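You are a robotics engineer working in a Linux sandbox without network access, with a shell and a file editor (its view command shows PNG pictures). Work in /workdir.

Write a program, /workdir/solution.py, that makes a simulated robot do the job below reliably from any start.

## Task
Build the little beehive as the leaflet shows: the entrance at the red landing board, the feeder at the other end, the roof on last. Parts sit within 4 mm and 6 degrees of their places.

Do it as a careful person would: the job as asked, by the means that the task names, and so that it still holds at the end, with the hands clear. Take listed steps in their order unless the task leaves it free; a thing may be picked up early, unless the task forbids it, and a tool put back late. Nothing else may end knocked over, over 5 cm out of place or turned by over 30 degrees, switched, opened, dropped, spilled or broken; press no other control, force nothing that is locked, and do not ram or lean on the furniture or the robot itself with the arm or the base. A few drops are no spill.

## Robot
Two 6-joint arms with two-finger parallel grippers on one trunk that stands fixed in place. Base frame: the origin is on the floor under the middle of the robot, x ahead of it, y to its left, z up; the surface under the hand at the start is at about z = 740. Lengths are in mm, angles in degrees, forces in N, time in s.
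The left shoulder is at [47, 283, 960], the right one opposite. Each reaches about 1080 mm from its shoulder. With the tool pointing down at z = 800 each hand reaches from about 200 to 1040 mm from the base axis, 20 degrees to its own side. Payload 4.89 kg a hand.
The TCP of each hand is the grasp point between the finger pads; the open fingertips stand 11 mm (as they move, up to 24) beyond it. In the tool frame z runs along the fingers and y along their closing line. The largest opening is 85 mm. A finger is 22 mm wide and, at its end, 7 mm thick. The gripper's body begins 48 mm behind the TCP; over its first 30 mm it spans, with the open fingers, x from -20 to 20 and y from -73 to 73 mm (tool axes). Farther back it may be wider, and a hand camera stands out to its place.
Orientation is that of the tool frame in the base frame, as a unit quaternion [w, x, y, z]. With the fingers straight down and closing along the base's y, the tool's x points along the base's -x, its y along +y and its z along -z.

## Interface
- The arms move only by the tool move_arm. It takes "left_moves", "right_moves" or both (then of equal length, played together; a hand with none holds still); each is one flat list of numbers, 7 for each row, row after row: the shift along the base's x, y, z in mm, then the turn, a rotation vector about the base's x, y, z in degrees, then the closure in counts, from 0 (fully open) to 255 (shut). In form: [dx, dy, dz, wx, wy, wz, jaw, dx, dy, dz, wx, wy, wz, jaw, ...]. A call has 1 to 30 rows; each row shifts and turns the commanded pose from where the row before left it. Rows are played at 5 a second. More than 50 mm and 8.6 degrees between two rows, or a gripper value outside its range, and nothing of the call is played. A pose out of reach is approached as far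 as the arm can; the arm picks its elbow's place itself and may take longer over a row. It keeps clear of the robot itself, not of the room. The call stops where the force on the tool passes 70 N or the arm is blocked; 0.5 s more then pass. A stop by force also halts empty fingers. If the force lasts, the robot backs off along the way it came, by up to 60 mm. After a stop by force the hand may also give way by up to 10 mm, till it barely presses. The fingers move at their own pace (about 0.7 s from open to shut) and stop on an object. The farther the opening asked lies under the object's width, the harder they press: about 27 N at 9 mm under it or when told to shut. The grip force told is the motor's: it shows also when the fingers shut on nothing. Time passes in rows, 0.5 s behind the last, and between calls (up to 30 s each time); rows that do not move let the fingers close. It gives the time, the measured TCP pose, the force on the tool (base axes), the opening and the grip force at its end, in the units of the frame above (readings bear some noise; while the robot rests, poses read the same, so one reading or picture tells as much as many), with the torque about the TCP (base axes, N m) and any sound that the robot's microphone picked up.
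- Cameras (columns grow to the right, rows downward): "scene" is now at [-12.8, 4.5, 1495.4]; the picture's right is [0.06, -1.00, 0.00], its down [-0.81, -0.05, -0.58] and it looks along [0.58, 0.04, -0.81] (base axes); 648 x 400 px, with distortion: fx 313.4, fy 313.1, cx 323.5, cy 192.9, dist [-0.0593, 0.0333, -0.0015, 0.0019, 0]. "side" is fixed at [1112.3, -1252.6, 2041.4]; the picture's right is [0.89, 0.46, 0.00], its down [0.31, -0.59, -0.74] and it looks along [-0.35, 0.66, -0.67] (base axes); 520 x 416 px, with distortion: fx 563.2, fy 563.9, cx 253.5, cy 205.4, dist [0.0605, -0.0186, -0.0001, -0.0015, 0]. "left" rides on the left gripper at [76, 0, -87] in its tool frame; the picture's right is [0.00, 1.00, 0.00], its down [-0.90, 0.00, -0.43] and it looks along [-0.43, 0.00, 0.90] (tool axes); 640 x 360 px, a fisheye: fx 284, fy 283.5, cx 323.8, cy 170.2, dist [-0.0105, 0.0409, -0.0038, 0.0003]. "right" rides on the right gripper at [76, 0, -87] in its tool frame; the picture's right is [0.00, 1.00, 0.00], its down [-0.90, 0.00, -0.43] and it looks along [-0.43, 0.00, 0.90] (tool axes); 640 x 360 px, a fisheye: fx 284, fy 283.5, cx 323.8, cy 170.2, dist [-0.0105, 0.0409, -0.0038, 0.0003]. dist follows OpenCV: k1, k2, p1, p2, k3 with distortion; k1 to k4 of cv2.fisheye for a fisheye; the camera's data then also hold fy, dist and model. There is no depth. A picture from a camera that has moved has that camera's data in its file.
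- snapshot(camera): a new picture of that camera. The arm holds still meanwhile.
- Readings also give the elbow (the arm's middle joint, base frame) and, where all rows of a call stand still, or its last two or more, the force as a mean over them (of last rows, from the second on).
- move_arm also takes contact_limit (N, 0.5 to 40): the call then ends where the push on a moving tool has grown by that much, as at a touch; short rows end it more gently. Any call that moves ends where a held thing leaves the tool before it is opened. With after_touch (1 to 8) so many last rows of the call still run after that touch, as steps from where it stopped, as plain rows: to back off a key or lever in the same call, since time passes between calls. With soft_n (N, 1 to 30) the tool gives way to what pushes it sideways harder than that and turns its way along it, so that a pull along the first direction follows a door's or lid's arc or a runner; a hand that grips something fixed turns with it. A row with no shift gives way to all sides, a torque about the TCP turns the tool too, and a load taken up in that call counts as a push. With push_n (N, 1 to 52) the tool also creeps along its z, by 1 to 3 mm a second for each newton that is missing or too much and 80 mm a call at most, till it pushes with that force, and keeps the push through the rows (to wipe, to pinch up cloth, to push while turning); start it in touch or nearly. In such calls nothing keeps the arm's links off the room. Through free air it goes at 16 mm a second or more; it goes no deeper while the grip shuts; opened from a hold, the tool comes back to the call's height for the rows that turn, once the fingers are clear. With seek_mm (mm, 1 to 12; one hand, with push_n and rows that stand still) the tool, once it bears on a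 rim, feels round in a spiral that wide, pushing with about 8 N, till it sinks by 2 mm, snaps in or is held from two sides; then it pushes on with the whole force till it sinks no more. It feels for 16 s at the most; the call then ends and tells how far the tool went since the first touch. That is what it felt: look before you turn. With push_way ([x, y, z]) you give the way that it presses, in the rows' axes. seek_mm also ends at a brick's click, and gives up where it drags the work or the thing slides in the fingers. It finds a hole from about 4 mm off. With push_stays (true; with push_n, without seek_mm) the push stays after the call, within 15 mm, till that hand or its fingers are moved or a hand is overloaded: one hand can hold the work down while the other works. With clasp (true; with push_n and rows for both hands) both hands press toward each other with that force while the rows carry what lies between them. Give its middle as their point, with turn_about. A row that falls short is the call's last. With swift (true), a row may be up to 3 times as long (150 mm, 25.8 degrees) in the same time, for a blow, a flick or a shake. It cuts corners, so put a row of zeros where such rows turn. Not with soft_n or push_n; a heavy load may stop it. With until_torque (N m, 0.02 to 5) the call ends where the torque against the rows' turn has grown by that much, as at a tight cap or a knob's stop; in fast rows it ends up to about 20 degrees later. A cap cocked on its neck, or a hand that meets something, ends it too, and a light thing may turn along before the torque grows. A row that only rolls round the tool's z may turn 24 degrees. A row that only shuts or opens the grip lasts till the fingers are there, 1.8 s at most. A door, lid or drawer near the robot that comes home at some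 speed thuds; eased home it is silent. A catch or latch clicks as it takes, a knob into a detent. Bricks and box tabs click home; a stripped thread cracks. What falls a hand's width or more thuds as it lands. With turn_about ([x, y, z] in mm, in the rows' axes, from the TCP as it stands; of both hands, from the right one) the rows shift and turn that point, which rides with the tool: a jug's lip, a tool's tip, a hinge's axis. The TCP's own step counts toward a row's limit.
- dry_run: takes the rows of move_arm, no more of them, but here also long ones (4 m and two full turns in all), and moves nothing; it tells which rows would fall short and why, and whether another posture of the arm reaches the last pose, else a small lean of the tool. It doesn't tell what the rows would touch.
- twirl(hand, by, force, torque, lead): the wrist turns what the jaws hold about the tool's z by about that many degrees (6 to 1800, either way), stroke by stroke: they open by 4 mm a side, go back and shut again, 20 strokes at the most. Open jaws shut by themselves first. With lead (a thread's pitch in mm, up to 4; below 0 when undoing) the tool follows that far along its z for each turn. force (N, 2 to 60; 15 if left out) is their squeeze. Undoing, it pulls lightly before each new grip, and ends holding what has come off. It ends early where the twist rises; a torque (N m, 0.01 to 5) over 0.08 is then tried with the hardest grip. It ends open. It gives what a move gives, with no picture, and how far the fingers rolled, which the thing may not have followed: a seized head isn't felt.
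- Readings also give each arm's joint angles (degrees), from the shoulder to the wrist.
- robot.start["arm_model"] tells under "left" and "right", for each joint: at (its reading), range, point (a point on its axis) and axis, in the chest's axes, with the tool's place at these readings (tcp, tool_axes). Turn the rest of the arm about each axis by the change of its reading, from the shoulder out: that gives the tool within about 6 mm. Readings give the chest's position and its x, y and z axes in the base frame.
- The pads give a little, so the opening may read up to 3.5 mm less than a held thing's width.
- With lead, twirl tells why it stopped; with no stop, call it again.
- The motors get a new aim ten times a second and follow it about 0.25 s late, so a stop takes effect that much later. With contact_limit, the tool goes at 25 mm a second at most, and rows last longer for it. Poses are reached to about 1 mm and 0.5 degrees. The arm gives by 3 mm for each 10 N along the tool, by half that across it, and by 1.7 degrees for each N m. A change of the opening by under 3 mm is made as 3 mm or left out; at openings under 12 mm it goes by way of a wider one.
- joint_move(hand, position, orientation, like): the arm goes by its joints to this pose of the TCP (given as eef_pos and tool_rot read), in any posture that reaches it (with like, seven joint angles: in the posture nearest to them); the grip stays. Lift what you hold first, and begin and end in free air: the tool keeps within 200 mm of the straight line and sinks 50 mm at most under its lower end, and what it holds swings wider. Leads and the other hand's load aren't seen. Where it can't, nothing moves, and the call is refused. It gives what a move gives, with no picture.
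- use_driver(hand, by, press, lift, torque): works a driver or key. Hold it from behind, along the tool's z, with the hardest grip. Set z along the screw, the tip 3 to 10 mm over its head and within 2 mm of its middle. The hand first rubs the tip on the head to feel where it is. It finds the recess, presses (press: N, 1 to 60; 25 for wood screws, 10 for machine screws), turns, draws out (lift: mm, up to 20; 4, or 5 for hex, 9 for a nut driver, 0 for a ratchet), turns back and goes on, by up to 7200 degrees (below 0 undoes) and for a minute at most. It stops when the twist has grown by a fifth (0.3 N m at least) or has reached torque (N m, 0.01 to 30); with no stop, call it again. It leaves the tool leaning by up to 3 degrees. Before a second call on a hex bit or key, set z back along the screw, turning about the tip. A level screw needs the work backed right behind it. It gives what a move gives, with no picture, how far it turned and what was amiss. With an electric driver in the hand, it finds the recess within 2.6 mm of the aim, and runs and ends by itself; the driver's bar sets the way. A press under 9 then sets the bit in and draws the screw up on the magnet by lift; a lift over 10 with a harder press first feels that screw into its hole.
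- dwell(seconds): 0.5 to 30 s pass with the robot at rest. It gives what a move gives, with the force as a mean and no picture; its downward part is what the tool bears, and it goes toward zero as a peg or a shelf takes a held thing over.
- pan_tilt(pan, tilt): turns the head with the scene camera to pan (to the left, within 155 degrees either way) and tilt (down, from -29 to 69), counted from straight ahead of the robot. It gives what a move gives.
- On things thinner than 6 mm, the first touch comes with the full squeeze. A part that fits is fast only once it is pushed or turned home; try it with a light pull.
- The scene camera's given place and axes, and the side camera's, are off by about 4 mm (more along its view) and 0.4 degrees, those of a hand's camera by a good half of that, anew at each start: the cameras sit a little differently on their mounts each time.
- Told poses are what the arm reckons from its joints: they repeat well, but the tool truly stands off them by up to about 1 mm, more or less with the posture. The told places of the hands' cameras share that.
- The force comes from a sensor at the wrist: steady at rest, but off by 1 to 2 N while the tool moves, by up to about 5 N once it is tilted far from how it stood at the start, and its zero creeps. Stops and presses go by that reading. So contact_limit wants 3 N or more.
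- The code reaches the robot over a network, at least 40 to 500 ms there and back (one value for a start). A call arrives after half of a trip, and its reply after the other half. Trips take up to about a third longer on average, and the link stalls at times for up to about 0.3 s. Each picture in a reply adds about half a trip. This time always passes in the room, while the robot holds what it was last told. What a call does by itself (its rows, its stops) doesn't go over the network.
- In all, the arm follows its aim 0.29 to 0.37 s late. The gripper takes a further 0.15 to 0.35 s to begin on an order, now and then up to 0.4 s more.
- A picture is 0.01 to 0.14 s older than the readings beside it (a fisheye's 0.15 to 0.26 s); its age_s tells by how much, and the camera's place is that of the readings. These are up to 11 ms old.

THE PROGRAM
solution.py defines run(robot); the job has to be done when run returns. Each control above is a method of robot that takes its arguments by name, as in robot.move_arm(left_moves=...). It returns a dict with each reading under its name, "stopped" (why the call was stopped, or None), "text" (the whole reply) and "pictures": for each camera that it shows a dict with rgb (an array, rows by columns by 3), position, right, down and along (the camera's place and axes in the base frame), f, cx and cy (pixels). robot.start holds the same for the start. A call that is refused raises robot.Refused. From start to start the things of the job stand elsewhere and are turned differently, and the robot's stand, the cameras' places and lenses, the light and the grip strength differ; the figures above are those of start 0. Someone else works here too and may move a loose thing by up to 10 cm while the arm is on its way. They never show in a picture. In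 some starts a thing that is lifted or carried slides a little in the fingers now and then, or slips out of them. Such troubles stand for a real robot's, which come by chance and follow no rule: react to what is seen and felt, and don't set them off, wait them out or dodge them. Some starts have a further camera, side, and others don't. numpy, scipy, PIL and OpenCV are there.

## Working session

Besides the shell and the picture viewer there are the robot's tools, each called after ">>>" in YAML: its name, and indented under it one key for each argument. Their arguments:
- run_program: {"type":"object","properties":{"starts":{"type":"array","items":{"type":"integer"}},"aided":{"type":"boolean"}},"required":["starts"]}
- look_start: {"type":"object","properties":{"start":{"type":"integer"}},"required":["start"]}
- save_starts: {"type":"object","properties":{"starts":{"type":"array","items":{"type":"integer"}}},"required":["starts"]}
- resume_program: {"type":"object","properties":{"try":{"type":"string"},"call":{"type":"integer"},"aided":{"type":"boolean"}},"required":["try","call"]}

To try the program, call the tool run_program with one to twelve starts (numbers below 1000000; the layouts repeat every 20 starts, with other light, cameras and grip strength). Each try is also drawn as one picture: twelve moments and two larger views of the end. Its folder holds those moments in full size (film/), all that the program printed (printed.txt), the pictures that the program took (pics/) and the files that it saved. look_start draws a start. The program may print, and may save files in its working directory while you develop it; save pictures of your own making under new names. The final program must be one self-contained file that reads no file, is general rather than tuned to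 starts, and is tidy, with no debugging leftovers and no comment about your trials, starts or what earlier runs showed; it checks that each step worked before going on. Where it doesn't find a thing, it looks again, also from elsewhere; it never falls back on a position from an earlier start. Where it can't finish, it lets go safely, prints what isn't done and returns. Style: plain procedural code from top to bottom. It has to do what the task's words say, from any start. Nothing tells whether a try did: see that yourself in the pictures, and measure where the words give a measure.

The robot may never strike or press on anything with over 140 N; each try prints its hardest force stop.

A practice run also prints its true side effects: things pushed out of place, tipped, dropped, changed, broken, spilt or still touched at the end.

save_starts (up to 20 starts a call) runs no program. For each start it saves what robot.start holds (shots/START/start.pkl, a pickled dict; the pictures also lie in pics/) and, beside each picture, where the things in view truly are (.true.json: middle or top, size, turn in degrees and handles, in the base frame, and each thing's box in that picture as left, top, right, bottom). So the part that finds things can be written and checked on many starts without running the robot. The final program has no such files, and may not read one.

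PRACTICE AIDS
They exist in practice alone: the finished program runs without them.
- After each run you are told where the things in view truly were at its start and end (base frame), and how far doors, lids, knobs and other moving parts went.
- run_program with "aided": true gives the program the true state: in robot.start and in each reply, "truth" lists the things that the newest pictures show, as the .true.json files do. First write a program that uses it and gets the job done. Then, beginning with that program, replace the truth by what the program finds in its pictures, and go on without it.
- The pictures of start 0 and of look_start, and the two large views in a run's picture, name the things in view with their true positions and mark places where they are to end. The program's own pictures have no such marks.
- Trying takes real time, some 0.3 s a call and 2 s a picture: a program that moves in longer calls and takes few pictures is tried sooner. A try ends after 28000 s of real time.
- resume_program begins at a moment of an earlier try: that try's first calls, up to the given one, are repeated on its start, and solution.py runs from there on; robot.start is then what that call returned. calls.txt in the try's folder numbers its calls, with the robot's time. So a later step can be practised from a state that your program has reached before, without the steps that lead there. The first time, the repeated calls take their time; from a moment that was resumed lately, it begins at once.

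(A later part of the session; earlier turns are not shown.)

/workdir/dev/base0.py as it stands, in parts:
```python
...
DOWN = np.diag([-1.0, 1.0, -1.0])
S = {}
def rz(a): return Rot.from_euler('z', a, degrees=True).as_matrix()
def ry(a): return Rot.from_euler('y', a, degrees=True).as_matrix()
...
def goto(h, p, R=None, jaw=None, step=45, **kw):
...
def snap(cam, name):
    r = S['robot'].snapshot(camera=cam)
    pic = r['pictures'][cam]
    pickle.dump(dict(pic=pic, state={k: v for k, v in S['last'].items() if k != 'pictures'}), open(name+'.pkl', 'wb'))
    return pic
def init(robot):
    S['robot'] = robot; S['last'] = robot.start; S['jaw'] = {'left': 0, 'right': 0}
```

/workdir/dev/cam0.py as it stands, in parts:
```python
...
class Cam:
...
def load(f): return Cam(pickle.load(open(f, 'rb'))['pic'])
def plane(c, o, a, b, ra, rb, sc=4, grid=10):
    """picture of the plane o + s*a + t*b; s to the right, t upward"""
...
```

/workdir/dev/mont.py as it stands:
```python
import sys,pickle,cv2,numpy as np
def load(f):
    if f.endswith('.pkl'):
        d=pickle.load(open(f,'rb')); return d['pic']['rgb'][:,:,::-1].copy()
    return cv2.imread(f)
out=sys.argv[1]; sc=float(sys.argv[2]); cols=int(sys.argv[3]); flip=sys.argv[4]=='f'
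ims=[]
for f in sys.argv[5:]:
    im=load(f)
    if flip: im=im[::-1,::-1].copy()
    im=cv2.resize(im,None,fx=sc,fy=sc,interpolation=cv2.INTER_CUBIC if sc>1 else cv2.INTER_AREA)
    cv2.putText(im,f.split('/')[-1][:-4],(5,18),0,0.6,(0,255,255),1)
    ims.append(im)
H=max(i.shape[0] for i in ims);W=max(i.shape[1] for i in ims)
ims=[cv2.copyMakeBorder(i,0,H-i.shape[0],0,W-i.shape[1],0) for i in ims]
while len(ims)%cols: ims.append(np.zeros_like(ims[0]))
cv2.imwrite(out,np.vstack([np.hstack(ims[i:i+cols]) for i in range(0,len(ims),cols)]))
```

View /workdir/v/a.png

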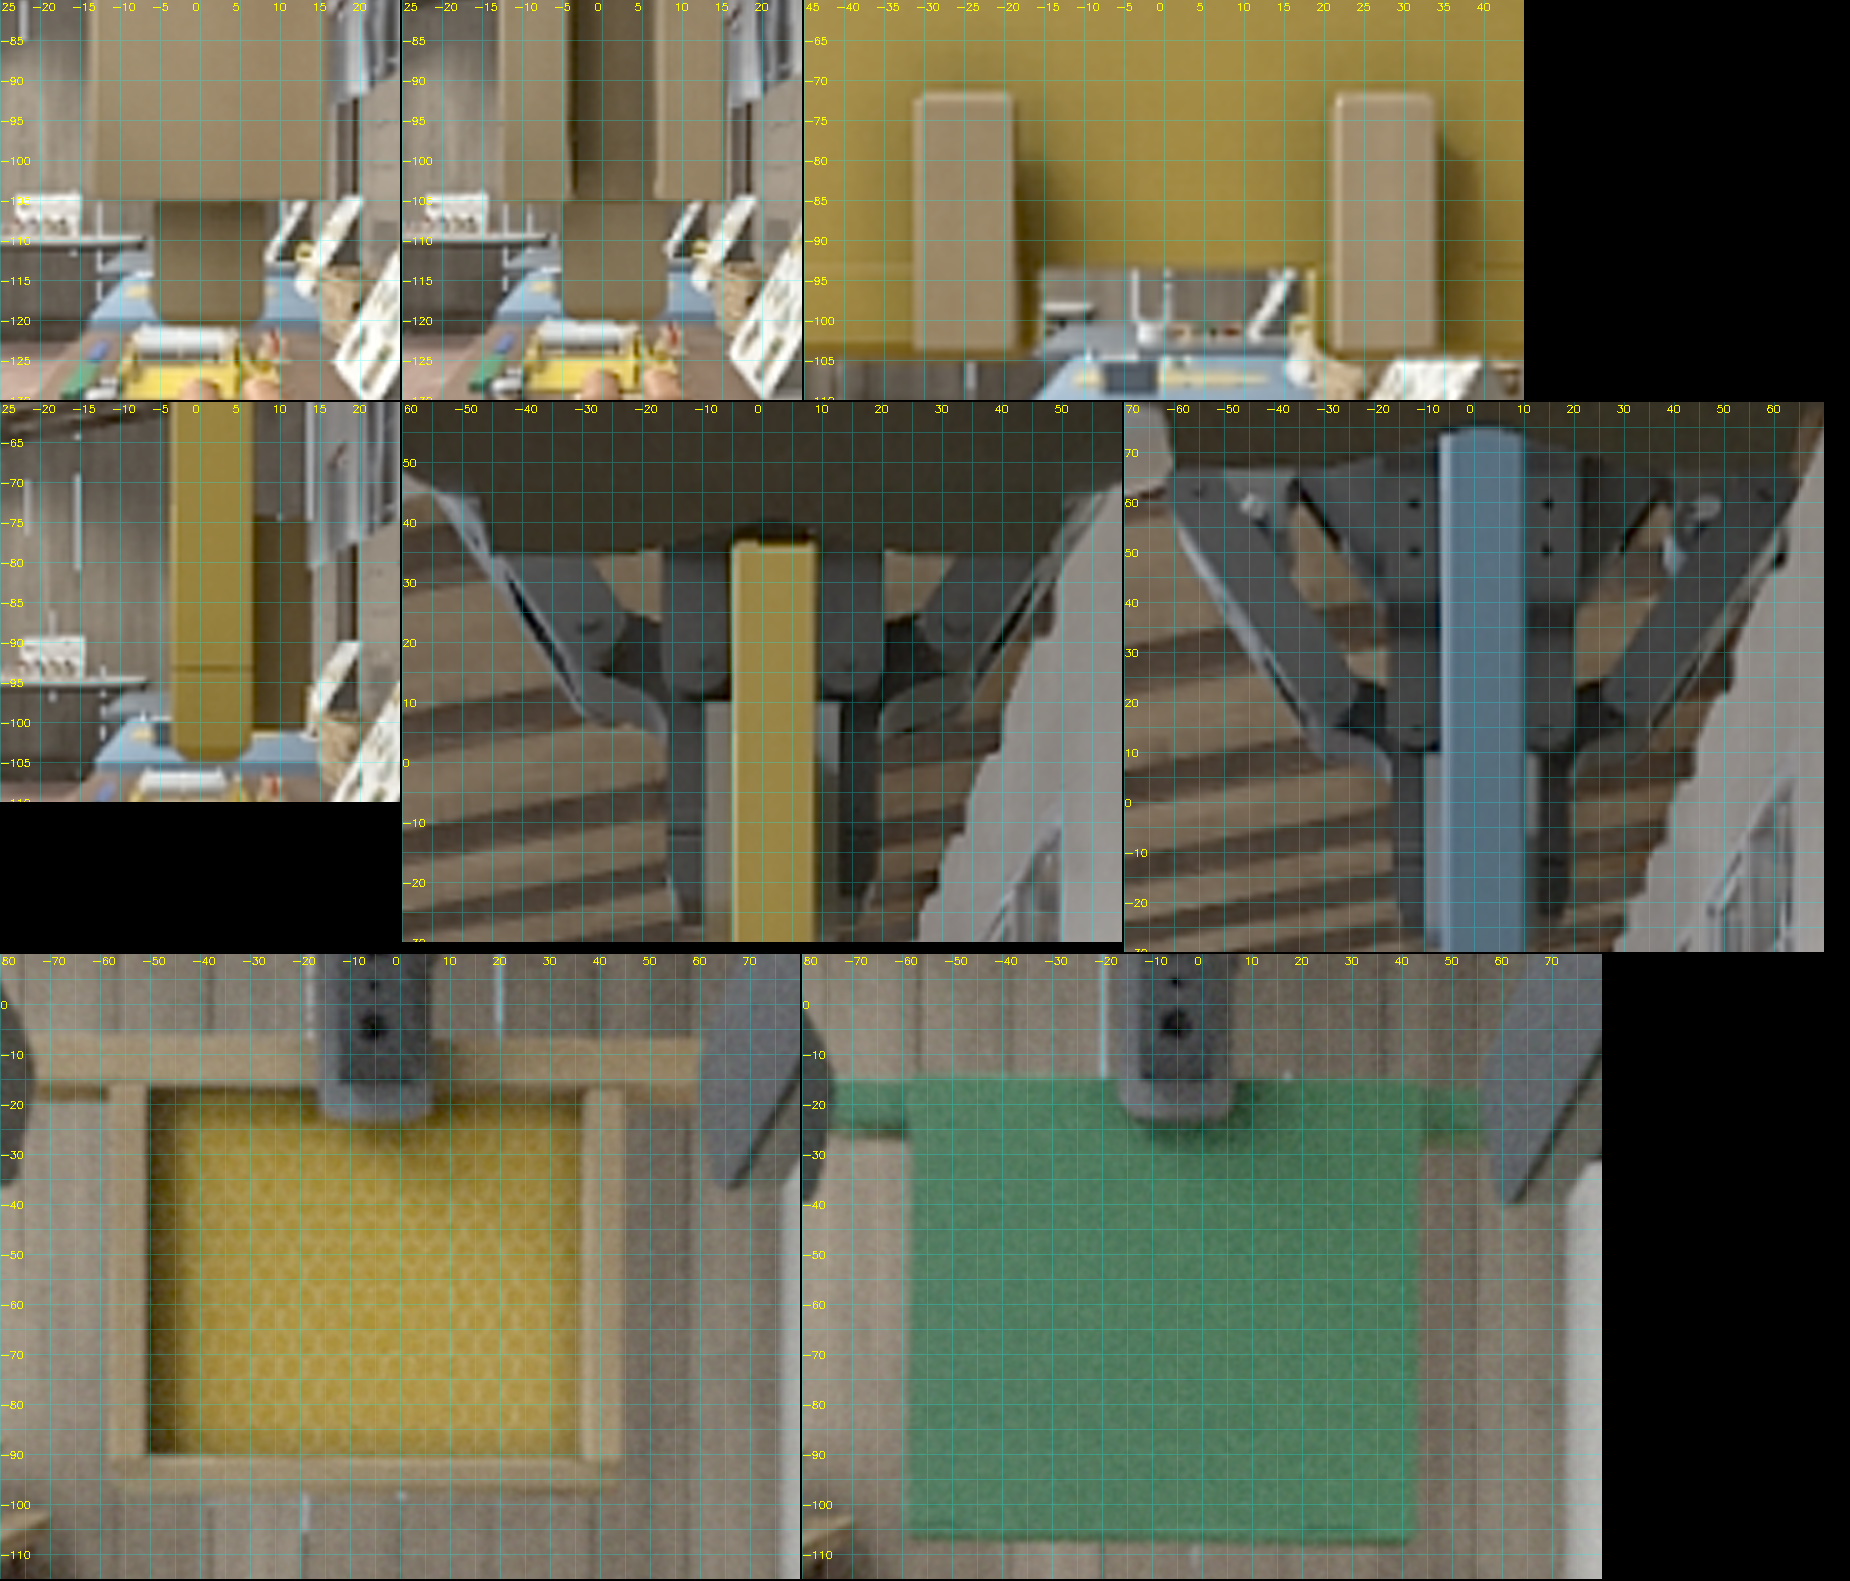

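```bash
cd /workdir; mkdir -p src; cat > src/10_geometry.py <<'EOF'
# ---------------------------------------------------------------- geometry

def vec(*values):
    return np.array(values, float)


def unit(v):
    return v / np.linalg.norm(v)


def shift(x=0.0, y=0.0, z=0.0):
    pose = np.eye(4)
    pose[:3, 3] = x, y, z
    return pose


def turn(x=0.0, y=0.0, z=0.0):
    """The pose that turns by this rotation vector, in degrees."""
    pose = np.eye(4)
    pose[:3, :3] = cv2.Rodrigues(np.radians(vec(x, y, z)))[0]
    return pose


def inv(pose):
    return np.linalg.inv(pose)


def apply(pose, points):
    return np.asarray(points, float) @ pose[:3, :3].T + pose[:3, 3]


def nudge(step):
    """The pose of a small step: three shifts in mm, three turns in degrees."""
    return shift(*step[:3]) @ turn(*step[3:])


def step_of(pose):
    return np.r_[pose[:3, 3], Rotation.from_matrix(pose[:3, :3]).as_rotvec(degrees=True)]


def yaw_of(pose):
    return np.degrees(np.arctan2(pose[1, 0], pose[0, 0]))


def lean_of(pose):
    return np.degrees(np.arccos(np.clip(pose[2, 2], -1, 1)))


def upright(pose):
    return shift(*pose[:3, 3]) @ turn(z=yaw_of(pose))


def wrap(angle):
    return (angle + 180) % 360 - 180


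def box(x0, x1, y0, y1, z0, z1):
    return [sorted((x0, x1)), sorted((y0, y1)), sorted((z0, z1))]


def slab(width, depth, z0, z1, x=0.0, y=0.0):
    return box(x - width / 2, x + width / 2, y - depth / 2, y + depth / 2, z0, z1)


def depth_outside(boxes, points):
    """How far each point lies from the nearest box; below 0 inside one."""
    gap = np.maximum(boxes[:, :, 0] - points[:, None], points[:, None] - boxes[:, :, 1])
    return (np.linalg.norm(np.maximum(gap, 0), axis=2) + np.minimum(gap.max(2), 0)).min(1)


def blocked(boxes, eye, points):
    """Which of the sight lines from the eye to the points pass through a box."""
    ray = points - eye
    length = np.linalg.norm(ray, axis=1, keepdims=True)
    ray = ray / length
    ray[np.abs(ray) < 1e-9] = 1e-9
    near = (boxes[:, :, 0] + 0.1 - eye) / ray[:, None]
    far = (boxes[:, :, 1] - 0.1 - eye) / ray[:, None]
    enter = np.maximum(np.minimum(near, far).max(2), 0)
    leave = np.minimum(np.maximum(near, far).min(2), length)
    return (enter < leave).any(1)


def line(a, b, spacing=2.5):
    """Rows of point and direction along a straight edge."""
    a, b = vec(*a), vec(*b)
    length = np.linalg.norm(b - a)
    count = int(np.clip(round(length / spacing), 1, 8 + length / 8))
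    along = (np.arange(count) + 0.5) / count
    if length > 6:
        along = (1 + along * (length - 2)) / length
    return np.c_[a + along[:, None] * (b - a), np.tile((b - a) / length, (count, 1))]


def outline(width, depth, z, x=0.0, y=0.0, spacing=2.5):
    corners = [(x + i * width / 2, y + j * depth / 2, z) for i, j in ((1, 1), (-1, 1), (-1, -1), (1, -1))]
    return np.vstack([line(corners[i - 1], corners[i], spacing) for i in range(4)])


def circle(radius, z, x=0.0, y=0.0):
    a = np.linspace(0, 2 * np.pi, int(8 + 2 * radius), endpoint=False)
    return np.c_[x + radius * np.cos(a), y + radius * np.sin(a), z + 0 * a, -np.sin(a), np.cos(a), 0 * a]


def box_edges(boxes):
    """Samples of the convex edges of a union of boxes."""
    found = []
    for limits in boxes:
        for axis in range(3):
            a, b = (axis + 1) % 3, (axis + 2) % 3
            for i, j in ((0, 0), (0, 1), (1, 0), (1, 1)):
                ends = limits.T.copy()
                ends[:, a], ends[:, b] = limits[a, i], limits[b, j]
                edge = line(*ends)
                filled = 0
                for da, db in ((1, 1), (1, -1), (-1, 1), (-1, -1)):
                    probe = edge[:, :3].copy()
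                    probe[:, a] += 0.2 * da
                    probe[:, b] += 0.2 * db
                    filled = filled + (depth_outside(boxes, probe) <= 0)
                found.append(edge[filled == 1])
    return np.vstack(found)


def shape(boxes, marks=(), plain=()):
    """A model: boxes with their edges, further edges (marks), and boxes without edges (plain)."""
    edges = [box_edges(np.array(boxes, float))] if len(boxes) else []
    return {"boxes": np.array(list(boxes) + list(plain), float), "edges": np.vstack(edges + list(marks))}


EOF
cat > src/00_head.py <<'EOF'
"""Builds the little beehive of the leaflet.

The robot surveys the bench with its hand cameras, calibrates them on the floor board and
then fits the parts in the leaflet's order. Each part is found by its colour and outline,
measured again in the fingers, lowered under a force limit and checked in a picture.
Poses are 4 x 4 matrices in the base frame; lengths are in mm, angles in degrees.
"""
import cv2
import numpy as np
from scipy.spatial.transform import Rotation


EOF
cat > src/30_camera.py <<'EOF'
# ---------------------------------------------------------------- cameras

MOUNT = {"left": np.eye(4), "right": np.eye(4), "scene": np.eye(4)}  # corrections of the told camera poses


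def make_view(camera, picture, tool=None, opening=85.0):
    axes = np.array([picture["right"], picture["down"], picture["along"]], float).T
    told = shift(*picture["position"])
    told[:3, :3] = Rotation.from_matrix(axes).as_matrix()
    rgb = cv2.GaussianBlur(picture["rgb"].astype(np.float32) / 255, (0, 0), 0.7)
    return {"camera": camera, "told": told, "tool": tool, "opening": opening, "rgb": rgb,
            "lab": cv2.cvtColor(rgb, cv2.COLOR_RGB2Lab) * np.float32([1, 1.3, 1.3]),
            "focal": vec(picture["f"], picture.get("fy", picture["f"])),
            "centre": vec(picture["cx"], picture["cy"]),
            "dist": vec(*picture["dist"]), "fisheye": picture["model"] == "fisheye"}


def eye_of(view):
    return view["told"] @ MOUNT[view["camera"]]


def to_pixels(view, points):
    """The pixels of points given in the camera's own frame."""
    k = view["dist"]
    if view["fisheye"]:
        radius = np.hypot(points[..., 0], points[..., 1]) + 1e-9
        angle = np.arctan2(radius, points[..., 2])
        a2 = np.minimum(angle, 1.5) ** 2
        flat = points[..., :2] * (angle * (1 + a2 * (k[0] + a2 * (k[1] + a2 * (k[2] + a2 * k[3])))) / radius)[..., None]
    else:
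        x, y = (points[..., i] / np.maximum(points[..., 2], 1.0) for i in (0, 1))
        r2 = np.minimum(x * x + y * y, 3.0)
        radial = 1 + r2 * (k[0] + r2 * (k[1] + r2 * k[4]))
        flat = np.stack([x * radial + 2 * k[2] * x * y + k[3] * (r2 + 2 * x * x),
                         y * radial + 2 * k[3] * x * y + k[2] * (r2 + 2 * y * y)], -1)
    return flat * view["focal"] + view["centre"]


def project(view, points):
    return to_pixels(view, apply(inv(eye_of(view)), points))


def in_picture(view, pixels, margin=4):
    size = vec(*view["rgb"].shape[1::-1])
    inside = ((pixels > margin) & (pixels < size - 1 - margin)).all(-1)
    if view["fisheye"]:
        inside &= np.linalg.norm(pixels - view["centre"], axis=-1) < 1.06 * view["focal"][0]
    return inside


def sample(image, pixels):
    maps = pixels.astype(np.float32)
    return cv2.remap(image, maps[..., 0], maps[..., 1], cv2.INTER_LINEAR, borderMode=cv2.BORDER_REPLICATE)


EOF
cat dev/base0.py > solution.py; cat >> solution.py <<'EOF'
def rest(t=0.5):
    S['last'] = S['robot'].dwell(seconds=t); return S['last']
def aim(h, target, dist, yaw, tilt, name, jaw=0, pitch=0):
    R = rz(yaw) @ ry(-tilt) @ DOWN
    al = R @ Rot.from_euler('y', -pitch, degrees=True).apply([-0.43, 0, 0.903])
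    p = np.array(target) - al*dist - R @ np.array([76, 0, -87])
    goto(h, p, R, jaw); r = rest(1)
    print(name, p.round(), r[h+'_eef_pos'], r[h+'_joint angles'])
    snap(h, name)
def grip(h, j):
    S['jaw'][h] = j
    S['last'] = S['robot'].move_arm(**{h+'_moves': [0, 0, 0, 0, 0, 0, j]})
    r = rest()
    print('jaw', j, r[h+'_grip_width'], r[h+'_grip_force'], r[h+'_wrist_force'])
def run(robot):
    init(robot)
    goto('right', [560, -400, 1050], DOWN)
    # gripper from the side
    goto('left', [520, 60, 1050], rz(90) @ DOWN, 200)
    aim('right', [520, 60, 1040], 140, 90, 65, 'fin0', pitch=5)
    aim('right', [520, 60, 1090], 300, 90, 65, 'fin1', pitch=8)
    grip('left', 0); snap('right', 'fin2')
    goto('left', [520, 60, 1050], rz(0) @ DOWN, 0); rest(); snap('right', 'fin3')
    aim('right', [520, 60, 1160], 380, 90, 65, 'fin4', pitch=8)
    goto('left', [560, 400, 1050], DOWN)
    goto('right', [520, -100, 1050], DOWN)
    for h in ('right', 'left'):
        goto(h, [520, 0, 1000], DOWN)
        for i, yaw in enumerate([0, 90, 150, 0, -90, -150] if h == 'left' else [0, -90, -150, 0, 90, 150]):
            aim(h, [535, 0, 756], 330, yaw, 0 if i != 3 else 25, f'cal{h}{i}', pitch=12)
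        goto(h, [520, 0, 1000], DOWN)
        if h == 'right':
            aim(h, [370, -86, 780], 200, 90, 20, 'slide0', pitch=15)
            aim(h, [370, -86, 780], 200, 45, 10, 'slide1', pitch=15)
            aim(h, [370, -86, 780], 230, 0, 0, 'slide2', pitch=15)
            aim(h, [370, -86, 780], 160, 90, 45, 'slide3', pitch=5)
            goto(h, [400, -250, 1000], DOWN)
            aim(h, [406, -321, 750], 220, 0, 0, 'crown0', pitch=15)
            aim(h, [406, -321, 750], 260, 90, 0, 'crown1', pitch=15)
            aim(h, [406, -321, 750], 260, -90, 0, 'crown2', pitch=15)
            goto(h, [500, -300, 1000], DOWN)
            aim(h, [602, -280, 840], 200, 0, 0, 'rack0', pitch=15)
            aim(h, [602, -280, 840], 200, -90, 0, 'rack1', pitch=15)
            goto(h, [560, -400, 1050], DOWN)
    aim(h, [370, 43, 870], 150, 0, 0, 'post0', pitch=20)
    aim(h, [370, 43, 870], 150, -90, 0, 'post1', pitch=20)
    aim(h, [370, 43, 870], 170, 90, 0, 'post2', pitch=20)
    goto(h, [450, 300, 1000], DOWN)
    aim(h, [400, 330, 770], 260, 0, 0, 'roof0', pitch=15)
    aim(h, [400, 330, 770], 260, -90, 0, 'roof1', pitch=10)
    aim(h, [400, 330, 770], 260, 90, 20, 'roof2', pitch=10)
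    goto(h, [550, 300, 1000], DOWN)
    aim(h, [610, 318, 850], 190, 0, 0, 'wall0', pitch=12)
    aim(h, [610, 318, 850], 220, -90, 0, 'wall1', pitch=12)
    aim(h, [610, 318, 850], 220, 90, 0, 'wall2', pitch=12)
    goto(h, [550, 300, 1050], DOWN)
    r = robot.snapshot(camera='left'); print(list(r))
EOF
```

```text
(no output)
```

>>> run_program:
  starts: [16]
  aided: true

```text
start 16: the program ran to its end; ended at 196 s after 120 calls; force stops 0; side effects: none; picture: runs/005_start16/film.png
truly, at the start (base frame, mm): grooved post middle [370.0, 130.0, 810.0], turned -90.0 degrees; grooved post middle [370.0, 72.0, 810.0], turned -90.0 degrees; grooved post middle [370.0, 14.0, 810.0], turned -90.0 degrees; grooved post middle [370.0, -44.0, 810.0], turned -90.0 degrees; notched side wall middle [652.0, 318.0, 803.0], turned -90.0 degrees; notched side wall middle [610.0, 318.0, 803.0], turned -90.0 degrees; plain end wall middle [568.0, 388.0, 803.0], turned -90.0 degrees; entrance wall middle [563.0, 248.0, 803.0], turned -90.0 degrees; entrance slide middle [370.0, -86.0, 781.0], turned 0.0 degrees; syrup feeder middle [602.0, -225.0, 799.0], turned -90.0 degrees; comb frame middle [602.0, -261.0, 800.0], turned -90.0 degrees; comb frame middle [602.0, -297.0, 800.0], turned -90.0 degrees; comb frame middle [602.0, -333.0, 800.0], turned -90.0 degrees; comb frame middle [602.0, -369.0, 800.0], turned -90.0 degrees; comb frame middle [602.0, -405.0, 800.0], turned -90.0 degrees; crown board middle [403.0, -330.0, 752.0], turned -94.0 degrees
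truly, at the end (base frame, mm): grooved post middle [370.0, 130.0, 810.0], turned -90.0 degrees; grooved post middle [370.0, 72.0, 810.0], turned -90.0 degrees; grooved post middle [370.0, 14.0, 810.0], turned -90.0 degrees; grooved post middle [352.0, -35.0, 814.0], turned -92.0 degrees; notched side wall middle [652.0, 318.0, 803.0], turned -90.0 degrees; notched side wall middle [610.0, 318.0, 803.0], turned -90.0 degrees; plain end wall middle [568.0, 388.0, 803.0], turned -90.0 degrees; entrance wall middle [563.0, 248.0, 803.0], turned -90.0 degrees; entrance slide middle [370.0, -86.0, 781.0], turned 0.0 degrees; syrup feeder middle [602.0, -225.0, 799.0], turned -90.0 degrees; comb frame middle [602.0, -261.0, 800.0], turned -90.0 degrees; comb frame middle [602.0, -297.0, 800.0], turned -90.0 degrees; comb frame middle [602.0, -333.0, 800.0], turned -90.0 degrees; comb frame middle [602.0, -369.0, 800.0], turned -90.0 degrees; comb frame middle [602.0, -405.0, 800.0], turned -90.0 degrees; crown board middle [403.0, -330.0, 752.0], turned -94.0 degrees
4, 1.3, 869.6] [48.5, 15.2, 0.0, 127.8, 160.8, 108.7, 49.2]
calright4 [ 535. -125.  931.] [525.1, -125.7, 923.1] [18.4, 13.8, 0.0, 108.3, 122.3, 90.4, -75.2]
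calright5 [643. -62. 931.] [642.8, -62.2, 931.4] [20.3, 29.8, 0.0, 83.6, 113.3, 90.3, -129.3]
slide0 [ 370. -159.  823.] [370.1, -158.5, 823.5] [7.9, 4.5, 0.0, 145.0, 152.2, 70.2, -81.4]
slide1 [ 325. -131.  835.] [325.0, -132.7, 834.8] [25.0, 1.2, 0.0, 145.7, 156.4, 86.6, -20.2]
slide2 [297. -86. 868.] [296.1, -85.7, 867.6] [35.6, 1.0, 0.0, 133.6, 134.6, 89.9, 35.7]
slide3 [ 370. -126.  812.] [370.3, -126.1, 813.4] [-2.1, 15.6, 0.0, 151.0, 164.6, 45.0, -92.7]
crown0 [ 339. -321.  830.] [338.4, -320.6, 830.4] [-7.4, -11.4, 0.0, 152.3, 140.9, 89.9, -7.4]
crown1 [ 406. -414.  861.] [406.5, -414.6, 860.4] [-21.6, -7.5, 0.0, 142.8, 135.4, 90.3, -111.2]
crown2 [ 406. -228.  861.] [406.5, -228.0, 860.2] [9.4, 0.3, 0.0, 135.7, 135.6, 90.3, 99.1]
rack0 [ 548. -280.  905.] [548.3, -280.2, 905.1] [0.8, 10.1, 0.0, 115.9, 125.7, 90.2, 0.7]
rack1 [ 602. -226.  905.] [602.5, -226.0, 905.1] [6.4, 18.3, 0.0, 105.3, 123.7, 90.4, 96.4]
calleft0 [410.   0. 931.] [410.8, 1.0, 931.7] [35.9, 12.7, 0.0, 108.2, 120.8, 90.0, 35.8]
calleft1 [ 535. -125.  931.] [534.2, -125.0, 929.9] [38.3, 34.8, 0.0, 75.6, 110.3, 89.9, 128.4]
calleft2 [643. -62. 931.] [637.0, -66.8, 930.4] [29.8, 39.3, 0.0, 67.9, 106.9, 89.7, 175.1]
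calleft3 [348.   0. 862.] [360.5, -1.2, 871.5] [48.1, 15.0, 0.0, 128.1, 161.8, 108.4, 48.0]
calleft4 [535. 125. 931.] [521.8, 126.0, 922.3] [19.0, 13.5, 0.0, 108.9, 122.9, 91.4, -74.0]
calleft5 [643.  62. 931.] [643.2, 61.6, 930.8] [20.2, 29.9, 0.0, 83.5, 113.3, 89.8, -129.7]
post0 [339.  43. 888.] [339.6, 42.6, 889.3] [36.8, 6.6, 0.0, 123.1, 129.6, 89.8, 36.7]
post1 [370.  74. 888.] [369.4, 73.5, 887.7] [31.4, 6.1, 0.0, 124.1, 130.1, 89.8, -58.7]
post2 [370.  -2. 902.] [368.4, 21.6, 897.5] [36.7, 10.2, 0.0, 117.3, 127.4, 89.8, -175.2]
roof0 [307. 330. 881.] [367.3, 21.8, 897.3] [36.9, 10.0, 0.0, 117.7, 127.9, 90.1, -175.4]
roof1 [400. 405. 895.] [399.4, 403.8, 894.5] [-20.7, -13.5, 0.0, 140.6, 126.7, 89.7, -110.6]
roof2 [400. 217. 862.] [399.5, 217.4, 861.4] [22.4, 6.7, 0.0, 128.7, 127.1, 108.3, 113.8]
wall0 [570. 318. 914.] [570.0, 317.4, 913.5] [-3.4, 10.7, 0.0, 113.8, 124.8, 90.3, -3.0]
wall1 [610. 376. 938.] [610.2, 376.4, 937.2] [-9.6, 13.0, 0.0, 106.7, 119.6, 89.9, -99.5]
wall2 [610. 260. 938.] [609.9, 259.0, 938.0] [2.7, 15.7, 0.0, 103.0, 118.3, 89.7, 92.3]
['stopped', 'text', 'taken', 'truth', 'pictures']
```

```bash
cd /workdir; grep -i stopped runs/005_start16/printed.txt | cut -c1-250; python3 - <<'EOF'
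import sys; sys.path.insert(0,'dev')
from cam0 import *
R='runs/005_start16/'
def v(n,h,off,ra,rb,sc,g=5):
    d=pickle.load(open(R+n+'.pkl','rb')); p=np.array(d['state'][h+'_eef_pos']); s=1 if h=='left' else -1
    c=Cam(d['pic']); c.rgb=(255*(c.rgb/255.)**.55).astype(np.uint8)
    return plane(c,p-[0,s*off,0],[1,0,0],[0,0,1],ra,rb,sc,g)
ims=[v('fin0','left',9,(-35,35),(-30,25),9),v('fin2','left',10,(-90,90),(-30,150),3.4,10),v('fin1','left',10,(-90,90),(-30,150),3.4,10)]
ims2=[v('fin3','left',20,(-140,80),(-30,170),3,10),v('fin4','left',0,(-160,120),(-30,290),2,10)]
def row(l):
    H=max(i.shape[0] for i in l); r=np.hstack([cv2.copyMakeBorder(i,0,H-i.shape[0]+2,0,2,0) for i in l]); return cv2.copyMakeBorder(r,0,0,0,1870-r.shape[1],0)
cv2.imwrite('v/a.png',np.vstack([row(ims),row(ims2)]))
EOF
R=runs/005_start16; python3 dev/mont.py v/b.png 1 3 f $R/{slide0,slide1,slide3,crown1,post0,roof2}.pkl
```

```text
['stopped', 'text', 'taken', 'truth', 'pictures']
```

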